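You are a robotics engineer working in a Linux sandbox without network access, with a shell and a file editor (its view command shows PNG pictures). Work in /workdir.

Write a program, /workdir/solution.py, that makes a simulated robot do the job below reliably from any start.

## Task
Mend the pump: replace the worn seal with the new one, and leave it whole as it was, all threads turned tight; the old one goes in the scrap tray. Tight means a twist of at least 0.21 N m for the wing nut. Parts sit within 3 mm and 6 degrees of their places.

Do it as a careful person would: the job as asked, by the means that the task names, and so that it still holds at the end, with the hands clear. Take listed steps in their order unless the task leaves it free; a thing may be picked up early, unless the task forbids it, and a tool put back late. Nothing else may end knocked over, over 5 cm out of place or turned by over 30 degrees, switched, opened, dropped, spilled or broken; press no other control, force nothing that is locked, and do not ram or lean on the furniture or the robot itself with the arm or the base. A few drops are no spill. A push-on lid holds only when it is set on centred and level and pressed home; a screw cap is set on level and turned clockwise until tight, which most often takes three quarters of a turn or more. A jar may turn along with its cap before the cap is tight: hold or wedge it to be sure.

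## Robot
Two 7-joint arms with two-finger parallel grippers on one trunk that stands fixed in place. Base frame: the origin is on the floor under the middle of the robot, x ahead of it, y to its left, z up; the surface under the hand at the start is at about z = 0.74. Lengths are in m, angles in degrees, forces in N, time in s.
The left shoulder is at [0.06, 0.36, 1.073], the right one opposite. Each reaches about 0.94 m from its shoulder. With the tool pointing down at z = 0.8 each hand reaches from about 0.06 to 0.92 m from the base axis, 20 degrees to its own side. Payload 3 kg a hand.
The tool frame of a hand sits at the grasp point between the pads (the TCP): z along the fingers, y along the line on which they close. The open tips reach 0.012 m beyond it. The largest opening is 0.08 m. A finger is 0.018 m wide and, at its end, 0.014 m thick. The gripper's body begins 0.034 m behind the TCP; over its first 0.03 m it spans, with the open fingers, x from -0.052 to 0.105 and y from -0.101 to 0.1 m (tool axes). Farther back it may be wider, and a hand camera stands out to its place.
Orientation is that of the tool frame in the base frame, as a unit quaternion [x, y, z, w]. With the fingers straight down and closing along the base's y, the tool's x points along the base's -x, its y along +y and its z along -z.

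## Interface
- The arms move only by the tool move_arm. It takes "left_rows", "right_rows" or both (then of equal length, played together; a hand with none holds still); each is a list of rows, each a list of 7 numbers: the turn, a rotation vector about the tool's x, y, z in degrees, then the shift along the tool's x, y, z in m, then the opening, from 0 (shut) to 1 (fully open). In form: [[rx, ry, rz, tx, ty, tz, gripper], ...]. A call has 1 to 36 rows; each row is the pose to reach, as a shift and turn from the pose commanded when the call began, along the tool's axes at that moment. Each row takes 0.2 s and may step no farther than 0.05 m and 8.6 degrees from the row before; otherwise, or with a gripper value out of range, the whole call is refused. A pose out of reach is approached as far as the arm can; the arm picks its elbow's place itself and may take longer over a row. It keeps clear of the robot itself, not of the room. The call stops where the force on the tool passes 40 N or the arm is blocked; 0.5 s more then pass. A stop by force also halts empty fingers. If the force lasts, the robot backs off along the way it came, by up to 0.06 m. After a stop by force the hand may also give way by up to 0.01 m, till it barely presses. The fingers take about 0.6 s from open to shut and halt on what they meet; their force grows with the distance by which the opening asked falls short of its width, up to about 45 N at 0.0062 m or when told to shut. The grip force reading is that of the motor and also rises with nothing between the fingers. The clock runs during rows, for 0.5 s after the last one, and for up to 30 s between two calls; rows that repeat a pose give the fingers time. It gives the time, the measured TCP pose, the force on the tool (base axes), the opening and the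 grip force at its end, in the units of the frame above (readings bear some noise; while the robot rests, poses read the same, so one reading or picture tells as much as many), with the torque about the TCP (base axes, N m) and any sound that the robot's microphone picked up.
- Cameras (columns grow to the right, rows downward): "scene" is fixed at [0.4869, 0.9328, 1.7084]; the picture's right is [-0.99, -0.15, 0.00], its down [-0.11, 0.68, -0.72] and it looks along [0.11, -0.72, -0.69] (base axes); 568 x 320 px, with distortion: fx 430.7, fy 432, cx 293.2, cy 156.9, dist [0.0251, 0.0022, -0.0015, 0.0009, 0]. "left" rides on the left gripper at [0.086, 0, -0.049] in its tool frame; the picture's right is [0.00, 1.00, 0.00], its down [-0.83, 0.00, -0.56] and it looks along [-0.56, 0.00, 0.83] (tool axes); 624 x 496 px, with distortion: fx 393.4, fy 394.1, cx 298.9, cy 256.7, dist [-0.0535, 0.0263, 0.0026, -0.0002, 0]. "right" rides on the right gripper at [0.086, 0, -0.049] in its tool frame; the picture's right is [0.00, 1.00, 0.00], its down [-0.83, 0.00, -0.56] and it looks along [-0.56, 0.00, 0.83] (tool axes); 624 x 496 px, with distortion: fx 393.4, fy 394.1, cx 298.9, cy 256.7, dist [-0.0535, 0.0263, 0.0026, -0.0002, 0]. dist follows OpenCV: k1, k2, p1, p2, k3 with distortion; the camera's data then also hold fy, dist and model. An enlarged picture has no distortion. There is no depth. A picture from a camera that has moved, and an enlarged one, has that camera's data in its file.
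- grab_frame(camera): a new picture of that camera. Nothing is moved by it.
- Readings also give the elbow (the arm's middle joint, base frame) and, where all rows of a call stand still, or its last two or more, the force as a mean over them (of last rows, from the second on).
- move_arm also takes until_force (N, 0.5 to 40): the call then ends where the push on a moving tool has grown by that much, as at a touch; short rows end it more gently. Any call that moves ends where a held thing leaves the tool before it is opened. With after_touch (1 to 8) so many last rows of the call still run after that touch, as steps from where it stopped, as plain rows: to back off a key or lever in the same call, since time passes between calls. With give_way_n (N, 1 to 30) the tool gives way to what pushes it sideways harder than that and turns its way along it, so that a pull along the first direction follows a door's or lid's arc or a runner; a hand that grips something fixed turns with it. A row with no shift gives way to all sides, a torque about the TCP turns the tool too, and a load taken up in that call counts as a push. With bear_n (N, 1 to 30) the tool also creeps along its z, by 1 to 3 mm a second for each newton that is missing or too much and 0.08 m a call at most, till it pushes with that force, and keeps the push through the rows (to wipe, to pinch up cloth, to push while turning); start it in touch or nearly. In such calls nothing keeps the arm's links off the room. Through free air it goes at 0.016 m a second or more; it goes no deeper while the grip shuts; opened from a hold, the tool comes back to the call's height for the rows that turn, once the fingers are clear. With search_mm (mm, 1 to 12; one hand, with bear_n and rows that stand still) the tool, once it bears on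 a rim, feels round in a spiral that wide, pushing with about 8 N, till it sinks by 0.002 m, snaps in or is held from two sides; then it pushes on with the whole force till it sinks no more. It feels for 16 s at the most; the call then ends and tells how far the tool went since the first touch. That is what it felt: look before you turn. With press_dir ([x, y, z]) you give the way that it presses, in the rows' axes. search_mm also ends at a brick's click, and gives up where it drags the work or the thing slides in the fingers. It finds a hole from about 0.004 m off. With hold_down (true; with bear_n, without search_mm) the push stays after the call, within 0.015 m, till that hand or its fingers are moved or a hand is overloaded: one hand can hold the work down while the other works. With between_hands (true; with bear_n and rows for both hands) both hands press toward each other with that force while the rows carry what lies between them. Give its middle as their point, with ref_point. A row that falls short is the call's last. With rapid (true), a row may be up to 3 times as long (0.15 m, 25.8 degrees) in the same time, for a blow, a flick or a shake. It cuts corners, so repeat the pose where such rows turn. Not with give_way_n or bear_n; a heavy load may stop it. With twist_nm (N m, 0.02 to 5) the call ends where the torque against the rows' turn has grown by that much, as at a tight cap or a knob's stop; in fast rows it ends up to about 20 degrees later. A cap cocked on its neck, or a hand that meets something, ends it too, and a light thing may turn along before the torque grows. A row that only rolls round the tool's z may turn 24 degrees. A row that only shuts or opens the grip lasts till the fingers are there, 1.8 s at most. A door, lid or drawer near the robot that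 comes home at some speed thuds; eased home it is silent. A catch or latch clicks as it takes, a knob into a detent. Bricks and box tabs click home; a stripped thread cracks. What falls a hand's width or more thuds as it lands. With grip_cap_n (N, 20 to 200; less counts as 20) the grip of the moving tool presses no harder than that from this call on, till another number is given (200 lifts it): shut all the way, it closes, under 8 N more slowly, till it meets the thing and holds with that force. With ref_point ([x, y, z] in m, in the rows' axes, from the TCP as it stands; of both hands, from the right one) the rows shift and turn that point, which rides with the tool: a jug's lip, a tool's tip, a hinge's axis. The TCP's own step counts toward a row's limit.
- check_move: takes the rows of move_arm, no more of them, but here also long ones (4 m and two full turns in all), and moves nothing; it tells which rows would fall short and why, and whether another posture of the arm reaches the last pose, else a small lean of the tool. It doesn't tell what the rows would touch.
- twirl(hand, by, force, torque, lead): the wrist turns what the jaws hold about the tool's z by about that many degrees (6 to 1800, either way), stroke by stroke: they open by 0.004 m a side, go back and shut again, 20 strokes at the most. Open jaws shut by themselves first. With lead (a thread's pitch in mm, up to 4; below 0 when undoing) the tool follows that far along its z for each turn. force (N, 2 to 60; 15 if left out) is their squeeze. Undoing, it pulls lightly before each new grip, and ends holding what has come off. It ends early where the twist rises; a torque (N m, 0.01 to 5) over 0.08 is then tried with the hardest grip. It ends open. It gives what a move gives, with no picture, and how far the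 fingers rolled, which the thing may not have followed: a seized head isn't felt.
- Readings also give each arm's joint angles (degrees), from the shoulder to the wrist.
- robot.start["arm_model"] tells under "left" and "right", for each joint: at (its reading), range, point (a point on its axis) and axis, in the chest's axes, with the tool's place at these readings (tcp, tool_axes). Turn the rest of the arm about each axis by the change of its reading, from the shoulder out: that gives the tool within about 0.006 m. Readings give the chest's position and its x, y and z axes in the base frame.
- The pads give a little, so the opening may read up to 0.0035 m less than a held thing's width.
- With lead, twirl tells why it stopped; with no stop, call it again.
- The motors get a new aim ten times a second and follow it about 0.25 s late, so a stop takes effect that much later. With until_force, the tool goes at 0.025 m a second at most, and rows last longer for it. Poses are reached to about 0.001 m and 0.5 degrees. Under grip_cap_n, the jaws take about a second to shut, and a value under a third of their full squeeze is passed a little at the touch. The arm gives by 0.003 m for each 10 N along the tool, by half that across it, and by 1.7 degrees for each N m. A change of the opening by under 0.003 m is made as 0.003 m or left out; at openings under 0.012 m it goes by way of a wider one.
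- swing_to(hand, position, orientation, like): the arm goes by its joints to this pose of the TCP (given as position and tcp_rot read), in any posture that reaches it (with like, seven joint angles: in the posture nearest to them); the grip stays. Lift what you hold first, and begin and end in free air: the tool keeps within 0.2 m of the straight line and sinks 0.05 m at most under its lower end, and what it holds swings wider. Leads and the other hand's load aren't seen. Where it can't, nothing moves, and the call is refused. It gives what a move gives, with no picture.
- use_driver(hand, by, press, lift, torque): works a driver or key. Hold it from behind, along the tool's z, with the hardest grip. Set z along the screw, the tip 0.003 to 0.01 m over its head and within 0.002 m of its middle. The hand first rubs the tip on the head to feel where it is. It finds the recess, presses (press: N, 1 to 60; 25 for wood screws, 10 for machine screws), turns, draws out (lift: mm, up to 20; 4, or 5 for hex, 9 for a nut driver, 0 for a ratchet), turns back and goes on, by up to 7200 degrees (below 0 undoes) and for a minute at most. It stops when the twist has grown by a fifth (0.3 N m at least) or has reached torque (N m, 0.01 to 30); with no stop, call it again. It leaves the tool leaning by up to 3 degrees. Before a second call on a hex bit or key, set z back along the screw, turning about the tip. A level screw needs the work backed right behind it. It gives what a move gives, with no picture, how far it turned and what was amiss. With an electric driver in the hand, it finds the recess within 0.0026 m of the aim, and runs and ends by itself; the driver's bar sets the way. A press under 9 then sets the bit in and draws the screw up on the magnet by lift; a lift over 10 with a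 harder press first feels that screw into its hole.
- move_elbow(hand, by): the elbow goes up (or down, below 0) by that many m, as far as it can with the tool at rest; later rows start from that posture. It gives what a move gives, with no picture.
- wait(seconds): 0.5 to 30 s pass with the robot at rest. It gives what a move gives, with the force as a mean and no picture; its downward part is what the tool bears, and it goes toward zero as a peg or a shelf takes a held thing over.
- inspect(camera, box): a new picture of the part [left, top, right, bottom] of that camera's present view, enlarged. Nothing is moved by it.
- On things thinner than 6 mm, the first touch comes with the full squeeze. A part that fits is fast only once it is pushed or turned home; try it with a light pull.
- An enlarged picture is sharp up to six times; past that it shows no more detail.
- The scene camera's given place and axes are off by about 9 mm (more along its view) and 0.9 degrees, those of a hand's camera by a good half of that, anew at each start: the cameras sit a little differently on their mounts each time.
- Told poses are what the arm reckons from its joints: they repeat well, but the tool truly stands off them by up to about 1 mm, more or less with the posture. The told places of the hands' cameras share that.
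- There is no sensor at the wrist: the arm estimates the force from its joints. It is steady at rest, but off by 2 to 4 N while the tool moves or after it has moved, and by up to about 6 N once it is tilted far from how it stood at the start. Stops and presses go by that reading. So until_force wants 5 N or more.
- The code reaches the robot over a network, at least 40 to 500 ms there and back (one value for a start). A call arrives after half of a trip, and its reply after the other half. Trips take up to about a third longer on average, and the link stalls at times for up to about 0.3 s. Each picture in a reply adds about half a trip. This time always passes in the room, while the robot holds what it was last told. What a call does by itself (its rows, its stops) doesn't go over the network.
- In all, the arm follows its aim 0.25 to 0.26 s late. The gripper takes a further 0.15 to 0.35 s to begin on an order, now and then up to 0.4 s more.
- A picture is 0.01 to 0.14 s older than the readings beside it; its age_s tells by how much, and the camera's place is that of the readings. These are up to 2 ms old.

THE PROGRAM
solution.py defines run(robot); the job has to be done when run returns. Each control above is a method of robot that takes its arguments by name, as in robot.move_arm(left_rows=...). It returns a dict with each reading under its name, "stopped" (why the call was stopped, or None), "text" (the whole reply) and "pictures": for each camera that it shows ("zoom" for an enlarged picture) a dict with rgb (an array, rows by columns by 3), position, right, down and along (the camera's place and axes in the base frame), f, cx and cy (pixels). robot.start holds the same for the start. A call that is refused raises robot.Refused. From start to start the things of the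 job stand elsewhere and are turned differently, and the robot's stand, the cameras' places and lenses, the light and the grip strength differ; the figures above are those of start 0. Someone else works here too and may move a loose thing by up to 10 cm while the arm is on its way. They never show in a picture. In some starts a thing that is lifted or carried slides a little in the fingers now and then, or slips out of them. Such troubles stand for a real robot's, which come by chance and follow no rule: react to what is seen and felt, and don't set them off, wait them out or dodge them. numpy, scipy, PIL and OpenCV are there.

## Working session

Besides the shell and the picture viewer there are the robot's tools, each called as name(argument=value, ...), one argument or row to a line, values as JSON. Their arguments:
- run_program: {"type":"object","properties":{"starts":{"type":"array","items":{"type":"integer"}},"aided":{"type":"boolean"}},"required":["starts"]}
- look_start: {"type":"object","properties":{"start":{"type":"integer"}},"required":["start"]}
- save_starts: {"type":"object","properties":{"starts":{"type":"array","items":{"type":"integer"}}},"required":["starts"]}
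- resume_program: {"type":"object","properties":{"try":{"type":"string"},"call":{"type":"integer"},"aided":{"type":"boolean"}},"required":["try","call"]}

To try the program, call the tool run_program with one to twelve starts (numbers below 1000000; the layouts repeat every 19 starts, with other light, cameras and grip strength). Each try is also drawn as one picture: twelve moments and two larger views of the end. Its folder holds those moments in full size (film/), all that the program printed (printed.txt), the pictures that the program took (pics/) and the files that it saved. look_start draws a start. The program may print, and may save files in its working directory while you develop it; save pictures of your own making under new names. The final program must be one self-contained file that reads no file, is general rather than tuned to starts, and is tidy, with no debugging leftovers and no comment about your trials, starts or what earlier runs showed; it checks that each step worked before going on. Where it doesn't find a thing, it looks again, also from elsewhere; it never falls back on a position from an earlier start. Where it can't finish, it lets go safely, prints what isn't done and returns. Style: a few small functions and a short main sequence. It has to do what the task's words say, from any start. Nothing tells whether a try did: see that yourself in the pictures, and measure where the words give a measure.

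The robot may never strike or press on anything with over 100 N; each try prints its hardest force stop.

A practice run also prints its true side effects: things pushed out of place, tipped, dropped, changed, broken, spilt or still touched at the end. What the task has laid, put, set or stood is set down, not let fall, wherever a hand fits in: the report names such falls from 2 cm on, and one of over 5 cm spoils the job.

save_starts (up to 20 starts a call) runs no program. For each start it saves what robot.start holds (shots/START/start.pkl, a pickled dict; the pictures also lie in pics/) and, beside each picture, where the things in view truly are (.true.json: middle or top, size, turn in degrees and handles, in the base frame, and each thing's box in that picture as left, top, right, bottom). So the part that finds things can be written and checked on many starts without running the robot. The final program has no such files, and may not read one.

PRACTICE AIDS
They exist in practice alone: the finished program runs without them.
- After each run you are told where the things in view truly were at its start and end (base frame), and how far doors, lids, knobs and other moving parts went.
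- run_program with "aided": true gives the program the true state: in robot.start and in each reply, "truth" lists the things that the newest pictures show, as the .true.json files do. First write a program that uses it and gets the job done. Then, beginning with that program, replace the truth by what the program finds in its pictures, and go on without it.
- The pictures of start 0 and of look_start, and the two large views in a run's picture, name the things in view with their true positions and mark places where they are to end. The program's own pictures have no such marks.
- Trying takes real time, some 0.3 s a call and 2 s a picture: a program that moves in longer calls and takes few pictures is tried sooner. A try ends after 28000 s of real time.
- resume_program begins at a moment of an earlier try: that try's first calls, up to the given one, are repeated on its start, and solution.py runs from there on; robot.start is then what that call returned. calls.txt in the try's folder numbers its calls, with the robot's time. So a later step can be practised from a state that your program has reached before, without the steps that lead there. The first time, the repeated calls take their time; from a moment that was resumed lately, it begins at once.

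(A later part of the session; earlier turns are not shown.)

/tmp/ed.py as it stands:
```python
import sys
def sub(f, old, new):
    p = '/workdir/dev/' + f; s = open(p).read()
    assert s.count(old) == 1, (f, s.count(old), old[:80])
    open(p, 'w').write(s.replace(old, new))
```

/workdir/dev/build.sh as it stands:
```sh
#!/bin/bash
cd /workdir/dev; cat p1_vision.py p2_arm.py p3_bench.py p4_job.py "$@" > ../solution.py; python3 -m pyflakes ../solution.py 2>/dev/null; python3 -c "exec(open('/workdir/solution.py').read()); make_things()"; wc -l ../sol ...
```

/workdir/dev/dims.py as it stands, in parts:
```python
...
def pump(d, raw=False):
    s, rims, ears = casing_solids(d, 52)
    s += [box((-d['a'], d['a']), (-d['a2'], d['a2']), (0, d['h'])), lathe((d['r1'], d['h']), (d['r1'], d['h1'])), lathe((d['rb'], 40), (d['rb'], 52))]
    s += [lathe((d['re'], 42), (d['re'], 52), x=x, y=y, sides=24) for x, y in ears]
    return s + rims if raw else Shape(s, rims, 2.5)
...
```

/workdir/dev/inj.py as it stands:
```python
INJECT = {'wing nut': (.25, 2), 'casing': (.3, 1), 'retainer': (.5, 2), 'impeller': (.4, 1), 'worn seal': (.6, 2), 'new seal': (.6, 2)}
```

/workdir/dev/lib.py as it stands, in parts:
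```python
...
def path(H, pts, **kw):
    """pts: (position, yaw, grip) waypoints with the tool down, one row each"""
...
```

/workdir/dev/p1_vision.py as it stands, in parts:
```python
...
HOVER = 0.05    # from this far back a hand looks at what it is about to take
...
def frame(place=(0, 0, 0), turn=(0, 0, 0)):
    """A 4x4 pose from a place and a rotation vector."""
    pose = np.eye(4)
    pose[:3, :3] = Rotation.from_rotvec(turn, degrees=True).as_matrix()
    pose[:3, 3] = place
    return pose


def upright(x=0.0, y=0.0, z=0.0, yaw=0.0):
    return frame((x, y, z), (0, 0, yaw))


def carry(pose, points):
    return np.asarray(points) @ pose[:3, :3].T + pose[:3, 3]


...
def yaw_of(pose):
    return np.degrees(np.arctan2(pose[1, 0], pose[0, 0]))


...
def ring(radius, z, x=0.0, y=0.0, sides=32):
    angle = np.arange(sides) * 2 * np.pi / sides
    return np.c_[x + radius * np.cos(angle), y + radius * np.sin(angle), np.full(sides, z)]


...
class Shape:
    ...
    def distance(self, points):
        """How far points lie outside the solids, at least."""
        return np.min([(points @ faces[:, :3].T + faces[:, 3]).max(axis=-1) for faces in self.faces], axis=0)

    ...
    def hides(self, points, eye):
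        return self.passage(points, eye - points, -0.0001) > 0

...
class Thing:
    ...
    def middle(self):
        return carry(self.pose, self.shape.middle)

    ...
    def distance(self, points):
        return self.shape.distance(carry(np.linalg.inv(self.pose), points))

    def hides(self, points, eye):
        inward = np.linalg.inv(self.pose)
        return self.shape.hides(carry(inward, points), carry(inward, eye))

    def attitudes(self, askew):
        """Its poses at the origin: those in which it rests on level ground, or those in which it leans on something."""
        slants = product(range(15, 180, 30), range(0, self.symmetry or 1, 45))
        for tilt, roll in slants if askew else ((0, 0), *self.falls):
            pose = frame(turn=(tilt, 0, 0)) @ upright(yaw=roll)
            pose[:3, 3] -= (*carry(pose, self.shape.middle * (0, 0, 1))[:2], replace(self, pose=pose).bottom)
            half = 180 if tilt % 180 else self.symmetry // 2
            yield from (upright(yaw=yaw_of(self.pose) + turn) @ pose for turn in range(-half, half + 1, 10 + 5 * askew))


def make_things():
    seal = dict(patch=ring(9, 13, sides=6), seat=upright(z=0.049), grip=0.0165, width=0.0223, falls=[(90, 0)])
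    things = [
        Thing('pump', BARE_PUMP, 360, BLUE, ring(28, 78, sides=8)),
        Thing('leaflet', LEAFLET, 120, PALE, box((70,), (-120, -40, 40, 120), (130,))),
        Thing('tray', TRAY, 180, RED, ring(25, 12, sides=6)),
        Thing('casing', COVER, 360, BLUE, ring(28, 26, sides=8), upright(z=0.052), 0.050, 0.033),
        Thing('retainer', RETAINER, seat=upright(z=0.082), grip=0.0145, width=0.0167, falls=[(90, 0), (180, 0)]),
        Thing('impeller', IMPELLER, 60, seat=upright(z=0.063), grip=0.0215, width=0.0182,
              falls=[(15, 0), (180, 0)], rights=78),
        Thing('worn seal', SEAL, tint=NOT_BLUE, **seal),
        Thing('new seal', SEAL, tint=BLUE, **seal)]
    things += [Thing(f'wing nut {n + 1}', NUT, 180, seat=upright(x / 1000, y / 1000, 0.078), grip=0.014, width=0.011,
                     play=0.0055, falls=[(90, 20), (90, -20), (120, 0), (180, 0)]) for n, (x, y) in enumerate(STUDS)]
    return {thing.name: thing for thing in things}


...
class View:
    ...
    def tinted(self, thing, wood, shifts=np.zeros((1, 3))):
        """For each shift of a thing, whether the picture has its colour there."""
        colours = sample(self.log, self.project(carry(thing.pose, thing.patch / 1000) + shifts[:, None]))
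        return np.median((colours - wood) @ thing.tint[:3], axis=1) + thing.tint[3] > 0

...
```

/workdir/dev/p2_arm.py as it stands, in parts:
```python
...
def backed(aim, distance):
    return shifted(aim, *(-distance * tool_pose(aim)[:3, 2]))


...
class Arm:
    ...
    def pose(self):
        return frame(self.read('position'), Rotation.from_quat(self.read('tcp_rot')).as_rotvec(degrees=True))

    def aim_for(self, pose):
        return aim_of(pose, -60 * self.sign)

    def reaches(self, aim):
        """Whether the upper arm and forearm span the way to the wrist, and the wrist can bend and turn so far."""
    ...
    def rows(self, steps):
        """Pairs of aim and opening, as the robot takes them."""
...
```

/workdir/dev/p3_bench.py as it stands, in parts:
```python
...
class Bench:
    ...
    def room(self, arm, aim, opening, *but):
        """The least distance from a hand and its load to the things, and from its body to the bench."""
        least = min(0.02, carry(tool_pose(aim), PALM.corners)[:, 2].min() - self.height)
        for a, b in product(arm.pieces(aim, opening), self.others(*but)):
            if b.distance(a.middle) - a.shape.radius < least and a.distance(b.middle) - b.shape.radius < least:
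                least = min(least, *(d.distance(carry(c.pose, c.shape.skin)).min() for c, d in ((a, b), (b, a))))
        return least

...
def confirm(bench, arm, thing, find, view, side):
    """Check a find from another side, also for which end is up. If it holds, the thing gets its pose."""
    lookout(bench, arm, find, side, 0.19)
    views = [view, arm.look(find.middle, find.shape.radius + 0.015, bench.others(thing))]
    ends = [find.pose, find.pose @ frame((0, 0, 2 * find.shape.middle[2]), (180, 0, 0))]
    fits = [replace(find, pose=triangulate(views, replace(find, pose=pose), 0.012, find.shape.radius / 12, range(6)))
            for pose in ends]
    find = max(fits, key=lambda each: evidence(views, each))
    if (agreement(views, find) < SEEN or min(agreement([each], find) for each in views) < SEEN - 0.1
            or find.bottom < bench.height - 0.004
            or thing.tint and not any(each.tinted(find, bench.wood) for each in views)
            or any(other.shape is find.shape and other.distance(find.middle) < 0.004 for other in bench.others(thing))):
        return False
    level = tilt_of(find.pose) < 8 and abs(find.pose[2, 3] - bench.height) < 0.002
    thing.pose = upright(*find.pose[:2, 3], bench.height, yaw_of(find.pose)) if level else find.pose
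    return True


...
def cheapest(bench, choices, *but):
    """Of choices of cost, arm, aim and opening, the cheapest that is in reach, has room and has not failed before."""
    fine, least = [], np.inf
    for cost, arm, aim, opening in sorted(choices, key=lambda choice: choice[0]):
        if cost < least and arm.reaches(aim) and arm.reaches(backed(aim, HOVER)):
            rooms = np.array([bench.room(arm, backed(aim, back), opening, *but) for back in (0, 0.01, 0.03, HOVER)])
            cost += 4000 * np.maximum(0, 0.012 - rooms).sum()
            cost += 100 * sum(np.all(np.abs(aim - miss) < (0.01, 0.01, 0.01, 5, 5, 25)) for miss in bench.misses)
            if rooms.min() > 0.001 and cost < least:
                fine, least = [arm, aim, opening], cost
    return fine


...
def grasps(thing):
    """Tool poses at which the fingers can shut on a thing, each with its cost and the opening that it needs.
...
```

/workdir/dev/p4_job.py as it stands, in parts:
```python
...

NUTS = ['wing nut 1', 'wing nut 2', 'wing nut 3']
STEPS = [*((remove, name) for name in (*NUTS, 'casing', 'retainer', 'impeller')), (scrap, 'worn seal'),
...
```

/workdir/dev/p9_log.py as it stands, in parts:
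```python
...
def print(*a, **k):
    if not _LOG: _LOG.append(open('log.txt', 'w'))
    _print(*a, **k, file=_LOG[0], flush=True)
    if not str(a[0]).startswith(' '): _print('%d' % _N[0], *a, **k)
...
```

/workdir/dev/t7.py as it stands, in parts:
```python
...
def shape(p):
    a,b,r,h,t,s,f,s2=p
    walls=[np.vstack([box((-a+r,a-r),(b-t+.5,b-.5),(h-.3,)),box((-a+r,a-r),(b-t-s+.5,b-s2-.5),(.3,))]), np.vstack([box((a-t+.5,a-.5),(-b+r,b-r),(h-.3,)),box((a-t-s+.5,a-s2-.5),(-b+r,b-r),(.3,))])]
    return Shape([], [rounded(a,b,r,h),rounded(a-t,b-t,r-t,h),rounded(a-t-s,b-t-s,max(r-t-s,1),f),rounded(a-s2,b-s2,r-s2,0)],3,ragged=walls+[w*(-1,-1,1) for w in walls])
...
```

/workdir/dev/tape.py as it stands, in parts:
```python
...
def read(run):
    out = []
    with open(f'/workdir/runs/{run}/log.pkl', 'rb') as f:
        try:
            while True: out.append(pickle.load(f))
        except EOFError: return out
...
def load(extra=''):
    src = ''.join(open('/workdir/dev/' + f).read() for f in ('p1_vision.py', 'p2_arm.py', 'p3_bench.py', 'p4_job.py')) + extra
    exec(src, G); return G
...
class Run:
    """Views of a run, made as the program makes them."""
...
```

```bash
cd /workdir/dev; grep -E "spot (leaflet|tray)" ../runs/048_start437/log.txt | cut -c1-150 | head -12; cat > /tmp/t437.py <<'E'
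import sys; sys.path.insert(0,'/workdir/dev')
from tape import *; globals().update(load())
import collections
R=Run('048_start437'); b=R.bench
def best(name):
    c=[(float(m[1]),np.array(m[2].split(),float),float(m[3])) for m in re.finditer(r'spot %s span \S+ agree (\S+) \[(.*?)\] yaw (\S+)'%name,R.log)]
    a,p,y=max(c,key=lambda x:x[0]); return upright(*p,y)
for n in ('leaflet','tray'): b.things[n].pose=best(n); print(n,b.things[n].pose[:3,3],yaw_of(b.things[n].pose))
th=b.things['worn seal']; th.pose=upright(.764,.086,b.height)
others,top=b.others(th),th.middle+ring(0.006,th.shape.middle[2],sides=4)
C=collections.Counter(); rows=[]
for arm,(cost,tool,opening) in product((b.left,b.right),grasps(th)):
    aim,eye=arm.aim_for(tool),carry(tool,arm.lens.eye()-(0,0,HOVER))
    why=[]
    if not(arm.reaches(aim) and arm.reaches(backed(aim,HOVER))): why.append('reach')
    why+=['hid:'+o.name for o in others if o.hides(top,eye).sum()>=2]
    if 'reach' not in why:
        r=min(b.room(arm,backed(aim,k),opening,th) for k in (0,.01,.03,HOVER)); rows.append((r,arm.side,aim[3:].round(),why,round(cost)))
        if r<.001: why.append('room')
    C[(arm.side,*why)]+=1
print(C)
for r in sorted(rows,key=lambda r:-r[0])[:15]: print(r)
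E
python3 /tmp/t437.py
```

```text
    27 spot leaflet span 0.330 agree 0.91 [0.8413 0.1278 0.7397] yaw -11.8 tilt 0 moved [ 16.4 -31.6   0. ] TRUE [0.931, 0.111, 0.873] yaw -102.0 tilt
    27 spot leaflet span 0.330 agree 0.90 [0.8406 0.1283 0.7397] yaw -11.8 tilt 0 moved [ 15.7 -31.1   0. ] TRUE [0.931, 0.111, 0.873] yaw -102.0 tilt
    27 spot leaflet span 0.330 agree 0.99 [0.8419 0.1304 0.7397] yaw -12.0 tilt 0 moved [ 16.9 -29.    0. ] TRUE [0.931, 0.111, 0.873] yaw -102.0 tilt
    27 spot tray span 0.330 agree 0.72 [0.7258 0.0076 0.7397] yaw 92.3 tilt 0 moved [  50.8 -151.7    0. ] TRUE [0.723, 0.007, 0.751] yaw -88.0 tilt 0
    27 spot tray span 0.330 agree 0.79 [0.725  0.0066 0.7397] yaw -87.4 tilt 0 moved [  50.1 -152.7    0. ] TRUE [0.723, 0.007, 0.751] yaw -88.0 tilt 
    27 spot tray span 0.330 agree 0.60 [0.7197 0.0367 0.7397] yaw -82.2 tilt 0 moved [  44.8 -122.7    0. ] TRUE [0.723, 0.007, 0.751] yaw -88.0 tilt 
leaflet [0.8419 0.1304 0.7397] -12.0
tray [0.725  0.0066 0.7397] -87.40000000000002
Counter({('right', 'reach'): 337, ('left', 'room'): 188, ('left', 'reach'): 184, ('right', 'room'): 34, ('left', 'reach', 'hid:leaflet'): 8, ('right', 'reach', 'hid:leaflet'): 8, ('left', 'hid:pump', 'room'): 4, ('right', 'reach', 'hid:pump'): 3, ('right', 'hid:pump', 'room'): 2})
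(np.float64(0.0006165609235720682), 'left', array([ 22., -12.,  60.]), ['room'], 170)
(np.float64(0.0006165609235720682), 'right', array([ 22., -12.,  60.]), ['room'], 170)
(np.float64(0.000613828849601955), 'left', array([  17.,  -10., -120.]), ['room'], 160)
(np.float64(0.0006035146093242225), 'left', array([  26.,  -15., -120.]), ['room'], 180)
(np.float64(0.00049059155557718), 'left', array([  35.,  -20., -120.]), ['room'], 200)
(np.float64(-0.0003934579390860249), 'left', array([10., -6., 60.]), ['room'], 144)
(np.float64(-0.0010301536896026257), 'left', array([  17.,  -10., -120.]), ['room'], 80)
(np.float64(-0.0010468461064784777), 'left', array([ 22., -12.,  60.]), ['room'], 90)
(np.float64(-0.0010468461064784777), 'right', array([ 22., -12.,  60.]), ['room'], 90)
(np.float64(-0.0010502872036242082), 'left', array([  43.,  -25., -120.]), ['room'], 220)
(np.float64(-0.0011169777784413807), 'left', array([  35.,  -20., -120.]), ['room'], 120)
(np.float64(-0.0013964853906757793), 'left', array([  26.,  -15., -120.]), ['room'], 100)
(np.float64(-0.0014072742148391673), 'left', array([10., -6., 60.]), ['room'], 64)
(np.float64(-0.001521030683517319), 'left', array([  43.,  -25., -120.]), ['room'], 150)
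(np.float64(-0.0015983406255949339), 'left', array([   9.,   -5., -120.]), ['room'], 140)
```

View /workdir/runs/048_start437/film.png

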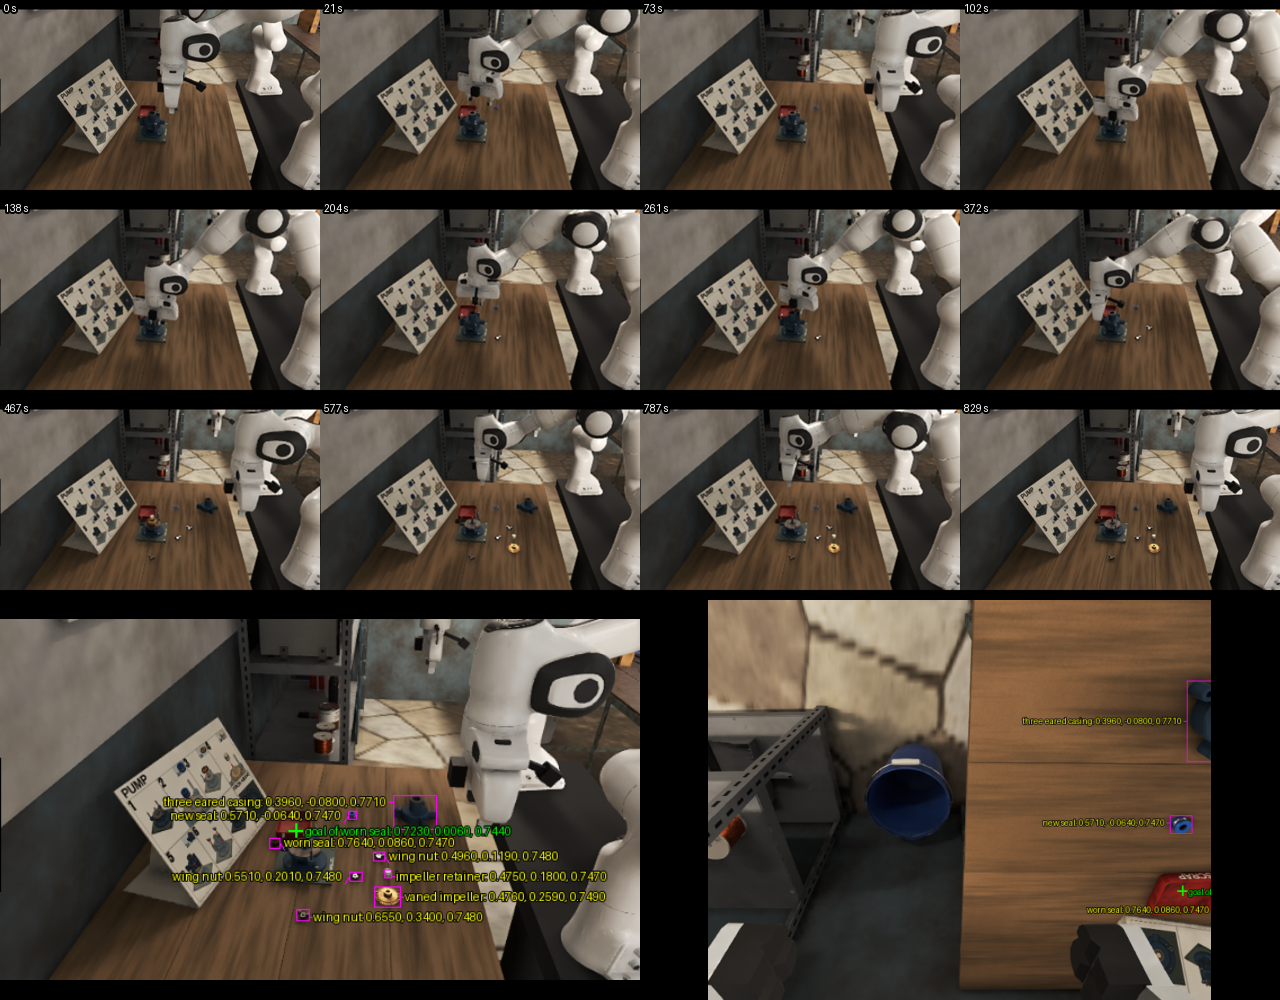

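```bash
cd /workdir/dev; python3 - <<'E'
exec(open('/tmp/ed.py').read())
sub('p1_vision.py', '''    def attitudes(self, askew):''', '''    def encloses(self, other):
        """Whether another thing would have to be inside this one, and not just on a shaft or stud of it."""
        core = carry(other.pose, other.shape.middle + ring(0.0065, 0, sides=8))
        return self.shape.radius >= other.shape.radius and np.median(self.distance(core)) < 0.0012

    def attitudes(self, askew):''')
sub('p3_bench.py', '''            or find.bottom < bench.height - 0.004
            or thing.tint and not any(each.tinted(find, bench.wood) for each in views)
            or any(other.shape is find.shape and other.distance(find.middle) < 0.004 for other in bench.others(thing))):
''', '''            or find.bottom < bench.height - 0.004 or any(other.encloses(find) for other in bench.others(thing))
            or thing.tint and not any(each.tinted(find, bench.wood) for each in views)):
''')
sub('p3_bench.py', '''            if rooms.min() > 0.001 and cost < least:''', '''            if np.all(rooms > (-0.001, -0.001, 0.001, 0.001)) and cost < least:  # the last stretch is gone by touch''')
E
cat > /tmp/tenc.py <<'E'
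import sys,glob; sys.path.insert(0,'/workdir/dev')
from tape import *; globals().update(load())
T=make_things(); pump=T['pump']; pump.pose=upright(.625,.06,.7397)
for t in T.values():
    if t.seat is not None: t.pose=pump.pose@t.seat
def show(label,f,hosts):
    core=carry(f.pose,f.shape.middle+ring(.0065,0,sides=8))
    print(label,*['%s %.1f %s;'%(h,1000*np.median(T[h].distance(core)),T[h].encloses(f)) for h in hosts])
r=T['retainer']
show('false on hub',replace(r,pose=frame((.6268,.0604,.8217),(179,0,0))),['pump','impeller'])
show('false on hub up',replace(r,pose=frame((.6278,.0595,.8095),(8,0,0))),['pump','impeller'])
show('false on boss',replace(r,pose=frame((.6777,.0601,.791),(176,0,0))),['pump','impeller'])
show('false on boss',replace(r,pose=frame((.6761,.0598,.7813),(3,0,0))),['pump','impeller'])
for dz in (-.002,0,.002,.006):
  for dx in (0,.001):
    for n,h in (('retainer',['pump','impeller']),('impeller',['pump','new seal']),('new seal',['pump']),('casing',['pump','retainer','impeller']),('wing nut 1',['pump','casing'])):
        show('true %s dz %.3f dx %.3f'%(n,dz,dx),replace(T[n],pose=frame((dx,0,dz))@T[n].pose),h)
n=T['wing nut 1']
for d in ((0,0,0),(.002,0,0),(.001,.002,.001),(0,0,.0015),(0,0,-.002)): show('same nut %s'%(d,),replace(n,pose=frame(d)@n.pose),['wing nut 1'])
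E
python3 /tmp/tenc.py; python3 /tmp/t437.py | tail -3 >/dev/null; cat p[1-4]*.py | awk 'length>120'
```

```text
false on hub pump 2.4 False; impeller -2.7 True;
false on hub up pump 2.7 False; impeller -2.3 True;
false on boss pump -1.8 True; impeller 24.2 False;
false on boss pump -2.0 True; impeller 22.6 False;
true retainer dz -0.002 dx 0.000 pump 3.0 False; impeller 6.0 False;
true impeller dz -0.002 dx 0.000 pump 2.0 False; new seal 6.7 False;
true new seal dz -0.002 dx 0.000 pump 2.0 False;
true casing dz -0.002 dx 0.000 pump 2.1 False; retainer 1.0 False; impeller 0.5 False;
true wing nut 1 dz -0.002 dx 0.000 pump 3.8 False; casing 6.2 False;
true retainer dz -0.002 dx 0.001 pump 3.2 False; impeller 6.0 False;
true impeller dz -0.002 dx 0.001 pump 2.2 False; new seal 6.7 False;
true new seal dz -0.002 dx 0.001 pump 2.0 False;
true casing dz -0.002 dx 0.001 pump 2.4 False; retainer 1.0 False; impeller 0.5 False;
true wing nut 1 dz -0.002 dx 0.001 pump 3.8 False; casing 6.2 False;
true retainer dz 0.000 dx 0.000 pump 3.0 False; impeller 8.0 False;
true impeller dz 0.000 dx 0.000 pump 2.0 False; new seal 8.7 False;
true new seal dz 0.000 dx 0.000 pump 2.0 False;
true casing dz 0.000 dx 0.000 pump 2.1 False; retainer -1.0 False; impeller 2.5 False;
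true wing nut 1 dz 0.000 dx 0.000 pump 3.8 False; casing 8.2 False;
true retainer dz 0.000 dx 0.001 pump 3.2 False; impeller 8.0 False;
true impeller dz 0.000 dx 0.001 pump 2.2 False; new seal 8.7 False;
true new seal dz 0.000 dx 0.001 pump 2.2 False;
true casing dz 0.000 dx 0.001 pump 2.4 False; retainer -1.0 False; impeller 2.5 False;
true wing nut 1 dz 0.000 dx 0.001 pump 3.8 False; casing 8.2 False;
true retainer dz 0.002 dx 0.000 pump 3.0 False; impeller 10.0 False;
true impeller dz 0.002 dx 0.000 pump 2.0 False; new seal 10.7 False;
true new seal dz 0.002 dx 0.000 pump 2.0 False;
true casing dz 0.002 dx 0.000 pump 3.1 False; retainer -2.4 False; impeller 4.5 False;
true wing nut 1 dz 0.002 dx 0.000 pump 3.8 False; casing 10.2 False;
true retainer dz 0.002 dx 0.001 pump 3.2 False; impeller 10.0 False;
true impeller dz 0.002 dx 0.001 pump 2.2 False; new seal 10.7 False;
true new seal dz 0.002 dx 0.001 pump 2.2 False;
true casing dz 0.002 dx 0.001 pump 3.4 False; retainer -2.2 False; impeller 4.5 False;
true wing nut 1 dz 0.002 dx 0.001 pump 3.8 False; casing 10.2 False;
true retainer dz 0.006 dx 0.000 pump 3.5 False; impeller 14.0 False;
true impeller dz 0.006 dx 0.000 pump 2.0 False; new seal 14.7 False;
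true new seal dz 0.006 dx 0.000 pump 2.0 False;
true casing dz 0.006 dx 0.000 pump 3.1 False; retainer -2.4 False; impeller 8.5 False;
true wing nut 1 dz 0.006 dx 0.000 pump 4.5 False; casing 14.2 False;
true retainer dz 0.006 dx 0.001 pump 3.5 False; impeller 14.0 False;
true impeller dz 0.006 dx 0.001 pump 2.2 False; new seal 14.7 False;
true new seal dz 0.006 dx 0.001 pump 2.2 False;
true casing dz 0.006 dx 0.001 pump 3.4 False; retainer -2.2 False; impeller 8.5 False;
true wing nut 1 dz 0.006 dx 0.001 pump 4.5 False; casing 14.2 False;
same nut (0, 0, 0) wing nut 1 -0.1 True;
same nut (0.002, 0, 0) wing nut 1 -0.1 True;
same nut (0.001, 0.002, 0.001) wing nut 1 0.5 True;
same nut (0, 0, 0.0015) wing nut 1 1.0 True;
same nut (0, 0, -0.002) wing nut 1 -0.1 True;
```

```bash
cd /workdir/dev; ./build.sh p9_log.py inj.py
```

```text
1406 ../solution.py
```

run_program(
  starts=[412,436,437,439,441,442,443,444],
  aided=true,
)

```text
start 412: the program ran to its end; ended at 1588 s after 737 calls; force stops 0; side effects: none; picture: runs/049_start412/film.png
truly, at the start (base frame, m): new seal middle [0.609, 0.214, 0.747], turned 60.0 degrees; three eared casing middle [0.626, 0.06, 0.823], turned -90.0 degrees; impeller retainer middle [0.625, 0.06, 0.828], turned -90.0 degrees; wing nut middle [0.676, 0.06, 0.826], turned -90.0 degrees; wing nut middle [0.603, 0.106, 0.826], turned -90.0 degrees; wing nut middle [0.603, 0.014, 0.826], turned -90.0 degrees; scrap top [0.685, -0.19, 0.744], turned -90.0 degrees; scrap tray middle [0.685, -0.19, 0.751], turned -90.0 degrees; leaflet middle [0.851, 0.148, 0.873], turned -82.0 degrees
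truly, at the end (base frame, m): new seal middle [0.625, 0.06, 0.796], turned 70.0 degrees; three eared casing middle [0.627, 0.06, 0.823], turned -90.0 degrees; impeller retainer middle [0.625, 0.06, 0.828], turned -132.0 degrees; wing nut middle [0.676, 0.06, 0.826], turned -33.0 degrees; wing nut middle [0.603, 0.106, 0.826], turned -139.0 degrees; wing nut middle [0.603, 0.014, 0.826], turned -144.0 degrees; worn seal middle [0.688, -0.189, 0.751], turned 73.0 degrees; scrap top [0.685, -0.19, 0.744], turned -90.0 degrees
57 inject wing nut 1 at row 1 of 19 [0.552 0.105 0.831] 
60 Trying again: the wing nut 1 left the fingers
118 found wing nut 1 [496. 192. 749.] tilt 0 in 58 calls TRUE [0.495, 0.192, 0.748] yaw -159.0 tilt 0
140 inject wing nut 2 at row 8 of 17 [0.471 0.02  0.779] 
143 Trying again: the wing nut 2 left the fingers
161 found wing nut 2 [492.  38. 746.] tilt 121 in 18 calls TRUE [0.491, 0.038, 0.745] yaw 110.0 tilt 119
185 found wing nut 2 [454.  15. 746.] tilt 118 in 13 calls TRUE [0.452, 0.015, 0.745] yaw 10.0 tilt 119
232 inject retainer at row 1 of 14 [0.547 0.069 0.819] 
235 Trying again: the retainer left the fingers
262 found retainer [603.  62. 817.] tilt 1 in 27 calls TRUE [0.601, 0.062, 0.816] yaw -90.0 tilt 0
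270 inject retainer at row 3 of 13 [0.505 0.073 0.779] 
273 Trying again: the retainer left the fingers
296 found retainer [483.  70. 750.] tilt 85 in 23 calls TRUE [0.482, 0.07, 0.749] yaw -96.0 tilt 86
327 found retainer [447.  80. 747.] tilt 0 in 20 calls TRUE [0.446, 0.08, 0.747] yaw -133.0 tilt 0
338 inject impeller at row 4 of 17 [0.517 0.11  0.795] 
341 Trying again: the impeller left the fingers
374 found impeller [541.  91. 754.] tilt 9 in 33 calls TRUE [0.54, 0.091, 0.753] yaw -84.0 tilt 8
397 inject worn seal at row 3 of 16 [0.517 0.051 0.789] 
400 Trying again: the worn seal left the fingers
428 found worn seal [433.  58. 747.] tilt 0 in 28 calls TRUE [0.431, 0.058, 0.747] yaw 113.0 tilt 0
583 found wing nut 2 [445.  19. 746.] tilt 121 in 13 calls TRUE [0.443, 0.02, 0.745] yaw 9.0 tilt 119
607 found wing nut 2 [451.  21. 746.] tilt 89 in 13 calls TRUE [0.45, 0.021, 0.746] yaw 9.0 tilt 90
634 found wing nut 2 [446.   1. 749.] tilt 0 in 16 calls TRUE [0.444, 0.001, 0.748] yaw 70.0 tilt 0
735 The pump is mended and the worn seal is in the tray.

start 436: the program ran to its end; ended at 1659 s after 1137 calls; force stops 0; side effects: none; picture: runs/049_start436/film.png
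truly, at the start (base frame, m): new seal middle [0.712, 0.161, 0.747], turned -147.0 degrees; three eared casing middle [0.626, 0.11, 0.823], turned -90.0 degrees; impeller retainer middle [0.625, 0.11, 0.828], turned -90.0 degrees; wing nut middle [0.676, 0.11, 0.826], turned -90.0 degrees; wing nut middle [0.603, 0.156, 0.826], turned -90.0 degrees; wing nut middle [0.603, 0.064, 0.826], turned -90.0 degrees; scrap top [0.6, -0.091, 0.744], turned 92.0 degrees; scrap tray middle [0.6, -0.091, 0.751], turned 92.0 degrees
truly, at the end (base frame, m): new seal middle [0.712, 0.161, 0.747], turned -147.0 degrees; vaned impeller middle [0.616, 0.131, 0.838], turned -91.0 degrees; three eared casing middle [0.386, -0.09, 0.771], turned -92.0 degrees; impeller retainer middle [0.445, 0.21, 0.747], turned -88.0 degrees; wing nut middle [0.605, 0.29, 0.748], turned -20.0 degrees; wing nut middle [0.446, 0.15, 0.748], turned -20.0 degrees; wing nut middle [0.446, 0.07, 0.748], turned -20.0 degrees; worn seal middle [0.625, 0.109, 0.796], turned -91.0 degrees; scrap top [0.6, -0.091, 0.744], turned 92.0 degrees
57 inject wing nut 1 at row 0 of 19 [0.561 0.154 0.85 ] 
60 Trying again: the wing nut 1 left the fingers
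85 found wing nut 1 [604. 156. 832.] tilt 1 in 25 calls TRUE [0.603, 0.156, 0.832] yaw 45.0 tilt 0
160 inject casing at row 11 of 19 [ 0.404 -0.075  0.814] 
163 Trying again: the casing left the fingers
179 found casing [474. -21. 771.] tilt 0 in 16 calls TRUE [0.474, -0.021, 0.771] yaw -94.0 tilt 0
217 inject impeller at row 1 of 15 [0.575 0.21  0.86 ] 
220 Trying again: the impeller left the fingers
1135 Stopped because the impeller is nowhere to be seen. Not done: remove impeller; scrap worn seal; slide_on new seal; slide_on impeller; press_on retainer; slide_on casing; screw_on wing nut 3; screw_on wing nut 2; screw_on wing nut 1

start 437: the program ran to its end; ended at 1508 s after 985 calls; force stops 0; side effects: none; picture: runs/049_start437/film.png
truly, at the start (base frame, m): new seal middle [0.571, -0.064, 0.747], turned 117.0 degrees; three eared casing middle [0.676, 0.16, 0.823], turned -90.0 degrees; wing nut middle [0.726, 0.16, 0.826], turned -90.0 degrees; wing nut middle [0.653, 0.206, 0.826], turned -90.0 degrees; wing nut middle [0.653, 0.114, 0.826], turned -90.0 degrees; scrap top [0.723, 0.007, 0.744], turned -88.0 degrees; scrap tray middle [0.723, 0.007, 0.751], turned -88.0 degrees
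truly, at the end (base frame, m): new seal middle [0.571, -0.064, 0.747], turned 117.0 degrees; vaned impeller middle [0.664, 0.182, 0.838], turned -92.0 degrees; three eared casing middle [0.397, -0.08, 0.771], turned -92.0 degrees; impeller retainer middle [0.495, 0.18, 0.747], turned -87.0 degrees; wing nut middle [0.656, 0.34, 0.748], turned -20.0 degrees; wing nut middle [0.552, 0.202, 0.748], turned 16.0 degrees; wing nut middle [0.496, 0.12, 0.748], turned -20.0 degrees; worn seal middle [0.674, 0.16, 0.796], turned -101.0 degrees; scrap top [0.723, 0.007, 0.744], turned -88.0 degrees
57 inject wing nut 1 at row 10 of 19 [0.516 0.2   0.778] 
60 Trying again: the wing nut 1 left the fingers
73 found wing nut 1 [553. 202. 748.] tilt 0 in 13 calls TRUE [0.552, 0.202, 0.748] yaw 16.0 tilt 0
145 inject retainer at row 0 of 14 [0.608 0.167 0.833] 
148 Trying again: the retainer left the fingers
179 found retainer [675. 160. 830.] tilt 1 in 31 calls TRUE [0.675, 0.16, 0.83] yaw -87.0 tilt 0
202 inject impeller at row 1 of 15 [0.625 0.26  0.86 ] 
205 Trying again: the impeller left the fingers
983 Stopped because the impeller is nowhere to be seen. Not done: remove impeller; scrap worn seal; slide_on new seal; slide_on impeller; press_on retainer; slide_on casing; screw_on wing nut 3; screw_on wing nut 2; screw_on wing nut 1

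start 439: the program ran to its end; ended at 1275 s after 538 calls; force stops 0; side effects: none; picture: runs/049_start439/film.png
truly, at the start (base frame, m): new seal middle [0.735, 0.166, 0.747], turned -3.0 degrees; three eared casing middle [0.626, 0.21, 0.823], turned -90.0 degrees; wing nut middle [0.676, 0.21, 0.826], turned -90.0 degrees; wing nut middle [0.603, 0.256, 0.826], turned -90.0 degrees; wing nut middle [0.603, 0.164, 0.826], turned -90.0 degrees; scrap top [0.685, -0.04, 0.744], turned -90.0 degrees; scrap tray middle [0.685, -0.04, 0.751], turned -90.0 degrees
truly, at the end (base frame, m): 
110 inject wing nut 3 at row 7 of 15 [0.604 0.389 0.804] 
113 Trying again: the wing nut 3 left the fingers
127 found wing nut 3 [628. 330. 748.] tilt 0 in 14 calls TRUE [0.627, 0.33, 0.748] yaw -13.0 tilt 0
135 inject casing at row 7 of 18 [0.531 0.049 0.815] 
138 Trying again: the casing left the fingers
151 found casing [579.  84. 771.] tilt 0 in 13 calls TRUE [0.579, 0.085, 0.771] yaw -76.0 tilt 0
186 inject impeller at row 9 of 15 [0.525 0.41  0.779] 
189 Trying again: the impeller left the fingers
202 found impeller [555. 354. 749.] tilt 0 in 13 calls TRUE [0.554, 0.354, 0.749] yaw -92.0 tilt 0
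213 inject worn seal at row 4 of 17 [0.656 0.085 0.796] 
216 Trying again: the worn seal left the fingers
245 found worn seal [663. 101. 747.] tilt 0 in 29 calls 
336 Trying again: the wing nut 3 sits askew in the fingers
351 found wing nut 3 [614. 387. 748.] tilt 0 in 10 calls TRUE [0.613, 0.387, 0.748] yaw -23.0 tilt 0
407 inject wing nut 2 at row 0 of 17 [0.494 0.167 0.779] 
410 Trying again: the wing nut 2 left the fingers
431 found wing nut 2 [445. 169. 748.] tilt 0 in 21 calls TRUE [0.445, 0.17, 0.748] yaw -20.0 tilt 0
536 The pump is mended and the worn seal is in the tray.

start 441: the program ran to its end; ended at 1177 s after 456 calls; force stops 2, the hardest at 40 N; side effects: none; picture: runs/049_start441/film.png
truly, at the start (base frame, m): new seal middle [0.691, -0.028, 0.747], turned 32.0 degrees; three eared casing middle [0.676, 0.16, 0.823], turned -90.0 degrees; impeller retainer middle [0.675, 0.16, 0.828], turned -90.0 degrees; wing nut middle [0.726, 0.16, 0.826], turned -90.0 degrees; wing nut middle [0.653, 0.206, 0.826], turned -90.0 degrees; wing nut middle [0.653, 0.114, 0.826], turned -90.0 degrees; scrap top [0.548, 0.119, 0.744], turned 92.0 degrees; scrap tray middle [0.548, 0.119, 0.751], turned 92.0 degrees
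truly, at the end (base frame, m): new seal middle [0.691, -0.028, 0.747], turned 32.0 degrees; three eared casing middle [0.676, 0.16, 0.823], turned -90.0 degrees; impeller retainer middle [0.675, 0.16, 0.828], turned -90.0 degrees; wing nut middle [0.726, 0.16, 0.826], turned -90.0 degrees; wing nut middle [0.495, 0.219, 0.748], turned -19.0 degrees; wing nut middle [0.62, 0.074, 0.748], turned 12.0 degrees; scrap top [0.548, 0.119, 0.744], turned 92.0 degrees
83 inject wing nut 2 at row 5 of 18 [0.601 0.041 0.782] 
86 Trying again: the wing nut 2 left the fingers
112 found wing nut 2 [622.  70. 748.] tilt 0 in 26 calls TRUE [0.622, 0.071, 0.748] yaw 39.0 tilt 0
123 Trying again: the fingers missed the wing nut 2
156 found wing nut 2 [622.  71. 748.] tilt 0 in 33 calls TRUE [0.622, 0.071, 0.748] yaw 40.0 tilt 0
165 Trying again: the fingers missed the wing nut 2
200 found wing nut 2 [622.  72. 748.] tilt 0 in 35 calls TRUE [0.622, 0.073, 0.748] yaw 41.0 tilt 0
209 Trying again: the fingers missed the wing nut 2
241 found wing nut 2 [622.  72. 748.] tilt 0 in 32 calls TRUE [0.622, 0.073, 0.748] yaw 41.0 tilt 0
250 Trying again: the fingers missed the wing nut 2
282 found wing nut 2 [622.  73. 748.] tilt 0 in 32 calls TRUE [0.621, 0.073, 0.748] yaw 43.0 tilt 0
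290 Trying again: the fingers missed the wing nut 2
321 found wing nut 2 [621.  73. 748.] tilt 0 in 31 calls TRUE [0.621, 0.074, 0.748] yaw 44.0 tilt 0
330 Trying again: the fingers missed the wing nut 2
363 found wing nut 2 [621.  73. 748.] tilt 0 in 33 calls TRUE [0.621, 0.074, 0.748] yaw 41.0 tilt 0
372 Trying again: the fingers missed the wing nut 2
404 found wing nut 2 [621.  73. 748.] tilt 0 in 32 calls TRUE [0.621, 0.074, 0.748] yaw 41.0 tilt 0
413 Trying again: the fingers missed the wing nut 2
445 found wing nut 2 [621.  74. 748.] tilt 0 in 32 calls TRUE [0.62, 0.074, 0.748] yaw 11.0 tilt 0
454 Trying again: the fingers missed the wing nut 2
454 Stopped because too many troubles with the wing nut 2. Not done: remove wing nut 2; remove wing nut 3; remove casing; remove retainer; remove impeller; scrap worn seal; slide_on new seal; slide_on impeller; press_on retainer; slide_on casing; screw_on wing nut 3; screw_on wing nut 2; screw_on wing nut 1

start 442: the program ran to its end; ended at 1828 s after 895 calls; force stops 0; side effects: none; picture: runs/049_start442/film.png
truly, at the start (base frame, m): new seal middle [0.511, 0.159, 0.747], turned 53.0 degrees; three eared casing middle [0.626, 0.21, 0.823], turned -90.0 degrees; wing nut middle [0.676, 0.21, 0.826], turned -90.0 degrees; wing nut middle [0.603, 0.256, 0.826], turned -90.0 degrees; wing nut middle [0.603, 0.164, 0.826], turned -90.0 degrees; scrap top [0.62, -0.009, 0.744], turned 46.0 degrees; scrap tray middle [0.62, -0.009, 0.751], turned 46.0 degrees; leaflet middle [0.887, 0.101, 0.873], turned -99.0 degrees
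truly, at the end (base frame, m): new seal middle [0.625, 0.21, 0.796], turned 46.0 degrees; three eared casing middle [0.626, 0.21, 0.823], turned -90.0 degrees; wing nut middle [0.676, 0.21, 0.826], turned -92.0 degrees; wing nut middle [0.603, 0.256, 0.826], turned 54.0 degrees; wing nut middle [0.603, 0.164, 0.826], turned 138.0 degrees; worn seal middle [0.594, 0.002, 0.751], turned 142.0 degrees; scrap top [0.62, -0.009, 0.744], turned 46.0 degrees
 of 14 [0.546 0.201 0.82 ] 
182 Trying again: the retainer left the fingers
211 found retainer [508. 136. 750.] tilt 91 in 29 calls TRUE [0.508, 0.136, 0.749] yaw -173.0 tilt 90
219 inject retainer at row 13 of 21 [0.52  0.035 0.78 ] 
222 Trying again: the retainer left the fingers
240 found retainer [567.  87. 749.] tilt 90 in 18 calls TRUE [0.568, 0.088, 0.749] yaw 54.0 tilt 90
269 found retainer [489.  76. 749.] tilt 87 in 18 calls TRUE [0.49, 0.076, 0.749] yaw -90.0 tilt 86
292 inject worn seal at row 0 of 14 [0.623 0.134 0.837] 
295 Trying again: the worn seal left the fingers
332 found worn seal [625. 209. 795.] tilt 0 in 37 calls TRUE [0.625, 0.21, 0.796] yaw -61.0 tilt 0
340 inject worn seal at row 8 of 14 [ 0.621 -0.008  0.779] 
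343 Trying again: the worn seal left the fingers
360 found worn seal [594.   1. 751.] tilt 1 in 17 calls TRUE [0.594, 0.002, 0.751] yaw 142.0 tilt 0
368 inject new seal at row 3 of 11 [0.606 0.201 0.858] 
371 Trying again: the new seal left the fingers
401 found new seal [494. 280. 747.] tilt 0 in 30 calls 
425 inject impeller at row 9 of 19 [0.592 0.149 0.86 ] 
428 Trying again: the impeller left the fingers
459 found impeller [566.  98. 749.] tilt 0 in 31 calls 
504 found retainer [522.  26. 746.] tilt 0 in 18 calls TRUE [0.522, 0.026, 0.747] yaw 84.0 tilt 0
531 inject casing at row 10 of 19 [0.597 0.246 0.895] 
534 Trying again: the casing left the fingers
551 found casing [567. 334. 771.] tilt 0 in 17 calls TRUE [0.568, 0.335, 0.771] yaw -128.0 tilt 0
619 Trying again: the wing nut 2 is not where it was
631 found wing nut 2 [492. 196. 748.] tilt 0 in 12 calls TRUE [0.492, 0.196, 0.748] yaw -2.0 tilt 0
642 inject wing nut 2 at row 5 of 14 [0.581 0.17  0.852] 
645 Trying again: the wing nut 2 left the fingers
672 found wing nut 2 [517. 137. 745.] tilt 117 in 27 calls TRUE [0.517, 0.138, 0.745] yaw -166.0 tilt 119
695 found wing nut 2 [452. 130. 746.] tilt 89 in 11 calls TRUE [0.452, 0.13, 0.746] yaw -90.0 tilt 90
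705 Trying again: the wing nut 2 left the fingers
716 found wing nut 2 [479. 121. 745.] tilt 123 in 11 calls TRUE [0.479, 0.122, 0.745] yaw -111.0 tilt 119
738 found wing nut 2 [453. 129. 746.] tilt 122 in 11 calls TRUE [0.453, 0.129, 0.745] yaw -90.0 tilt 119
760 found wing nut 2 [449. 109. 746.] tilt 90 in 10 calls TRUE [0.449, 0.11, 0.746] yaw 9.0 tilt 90
788 found wing nut 2 [522.  30. 748.] tilt 0 in 17 calls TRUE [0.522, 0.03, 0.748] yaw 70.0 tilt 0
893 The pump is mended and the worn seal is in the tray.

start 443: the program ran to its end; ended at 1609 s after 706 calls; force stops 0; side effects: none; picture: runs/049_start443/film.png
truly, at the start (base frame, m): new seal middle [0.67, 0.148, 0.747], turned -25.0 degrees; three eared casing middle [0.626, 0.06, 0.823], turned -90.0 degrees; impeller retainer middle [0.625, 0.06, 0.828], turned -90.0 degrees; wing nut middle [0.676, 0.06, 0.826], turned -90.0 degrees; wing nut middle [0.603, 0.106, 0.826], turned -90.0 degrees; wing nut middle [0.603, 0.014, 0.826], turned -90.0 degrees; scrap top [0.602, -0.1, 0.744], turned -124.0 degrees; leaflet middle [0.876, -0.073, 0.873], turned -80.0 degrees; scrap tray middle [0.602, -0.1, 0.751], turned -124.0 degrees
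truly, at the end (base frame, m): new seal middle [0.625, 0.06, 0.796], turned -153.0 degrees; three eared casing middle [0.626, 0.06, 0.823], turned -90.0 degrees; wing nut middle [0.676, 0.06, 0.826], turned 137.0 degrees; wing nut middle [0.603, 0.106, 0.826], turned 32.0 degrees; wing nut middle [0.603, 0.014, 0.826], turned 26.0 degrees; worn seal middle [0.605, -0.099, 0.751], turned -107.0 degrees; scrap top [0.602, -0.1, 0.744], turned -124.0 degrees
123 Trying again: the fingers missed the casing
143 found casing [626.  60. 822.] tilt 0 in 20 calls TRUE [0.626, 0.06, 0.823] yaw -91.0 tilt 0
163 inject retainer at row 0 of 15 [0.558 0.098 0.834] 
166 Trying again: the retainer left the fingers
196 found retainer [625.  60. 830.] tilt 1 in 30 calls TRUE [0.625, 0.06, 0.83] yaw -83.0 tilt 0
204 inject retainer at row 8 of 15 [0.445 0.16  0.779] 
207 Trying again: the retainer left the fingers
223 found retainer [511. 125. 746.] tilt 0 in 16 calls TRUE [0.512, 0.124, 0.747] yaw -83.0 tilt 0
237 inject impeller at row 8 of 17 [0.51  0.224 0.786] 
240 Trying again: the impeller left the fingers
256 found impeller [548. 168. 748.] tilt 0 in 16 calls TRUE [0.549, 0.167, 0.749] yaw -92.0 tilt 0
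290 inject new seal at row 6 of 17 [0.639 0.088 0.856] 
293 Trying again: the new seal left the fingers
323 found new seal [665. 149. 748.] tilt 180 in 30 calls TRUE [0.666, 0.149, 0.747] yaw -71.0 tilt 180
331 inject new seal at row 2 of 13 [0.569 0.208 0.781] 
334 Trying again: the new seal left the fingers
356 found new seal [633. 185. 747.] tilt 179 in 22 calls 
386 found new seal [506. 247. 754.] tilt 91 in 19 calls TRUE [0.506, 0.246, 0.751] yaw -128.0 tilt 90
419 found new seal [508. 240. 746.] tilt 0 in 19 calls TRUE [0.508, 0.239, 0.747] yaw -152.0 tilt 0
501 inject wing nut 3 at row 5 of 16 [0.644 0.13  0.851] 
504 Trying again: the wing nut 3 left the fingers
529 found wing nut 3 [612. 199. 748.] tilt 0 in 25 calls TRUE [0.612, 0.198, 0.748] yaw -14.0 tilt 0
704 The pump is mended and the worn seal is in the tray.

start 444: the program ran to its end; ended at 1237 s after 538 calls; force stops 0; side effects: none; picture: runs/049_start444/film.png
truly, at the start (base frame, m): new seal middle [0.772, 0.233, 0.747], turned 15.0 degrees; three eared casing middle [0.726, 0.11, 0.823], turned -90.0 degrees; wing nut middle [0.776, 0.11, 0.826], turned -90.0 degrees; wing nut middle [0.703, 0.156, 0.826], turned -90.0 degrees; wing nut middle [0.703, 0.064, 0.826], turned -90.0 degrees; scrap top [0.785, -0.14, 0.744], turned -90.0 degrees; scrap tray middle [0.785, -0.14, 0.751], turned -90.0 degrees
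truly, at the end (base frame, m): new seal middle [0.725, 0.11, 0.796], turned 70.0 degrees; three eared casing middle [0.726, 0.11, 0.823], turned -90.0 degrees; wing nut middle [0.776, 0.11, 0.826], turned -38.0 degrees; wing nut middle [0.703, 0.156, 0.826], turned 45.0 degrees; wing nut middle [0.703, 0.064, 0.826], turned 24.0 degrees; worn seal middle [0.789, -0.138, 0.751], turned -164.0 degrees; scrap top [0.785, -0.14, 0.744], turned -90.0 degrees
133 inject retainer at row 9 of 15 [0.545 0.21  0.773] 
136 Trying again: the retainer left the fingers
149 found retainer [606. 176. 747.] tilt 0 in 13 calls TRUE [0.606, 0.177, 0.747] yaw -90.0 tilt 0
185 inject worn seal at row 5 of 19 [ 0.655 -0.031  0.783] 
188 Trying again: the worn seal left the fingers
218 found worn seal [619.   1. 748.] tilt 0 in 30 calls TRUE [0.619, 0.001, 0.747] yaw -90.0 tilt 0
227 inject worn seal at row 7 of 12 [ 0.788 -0.14   0.779] 
230 Trying again: the worn seal left the fingers
246 found worn seal [ 698. -125.  751.] tilt 178 in 16 calls TRUE [0.698, -0.124, 0.747] yaw -34.0 tilt 180
248 Trying again: the worn seal is not where it was
271 found worn seal [ 698. -125.  750.] tilt 179 in 23 calls TRUE [0.698, -0.124, 0.747] yaw -34.0 tilt 180
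273 Trying again: the worn seal is not where it was
296 found worn seal [ 698. -125.  748.] tilt 0 in 23 calls TRUE [0.698, -0.124, 0.747] yaw -34.0 tilt 180
536 The pump is mended and the worn seal is in the tray.
```

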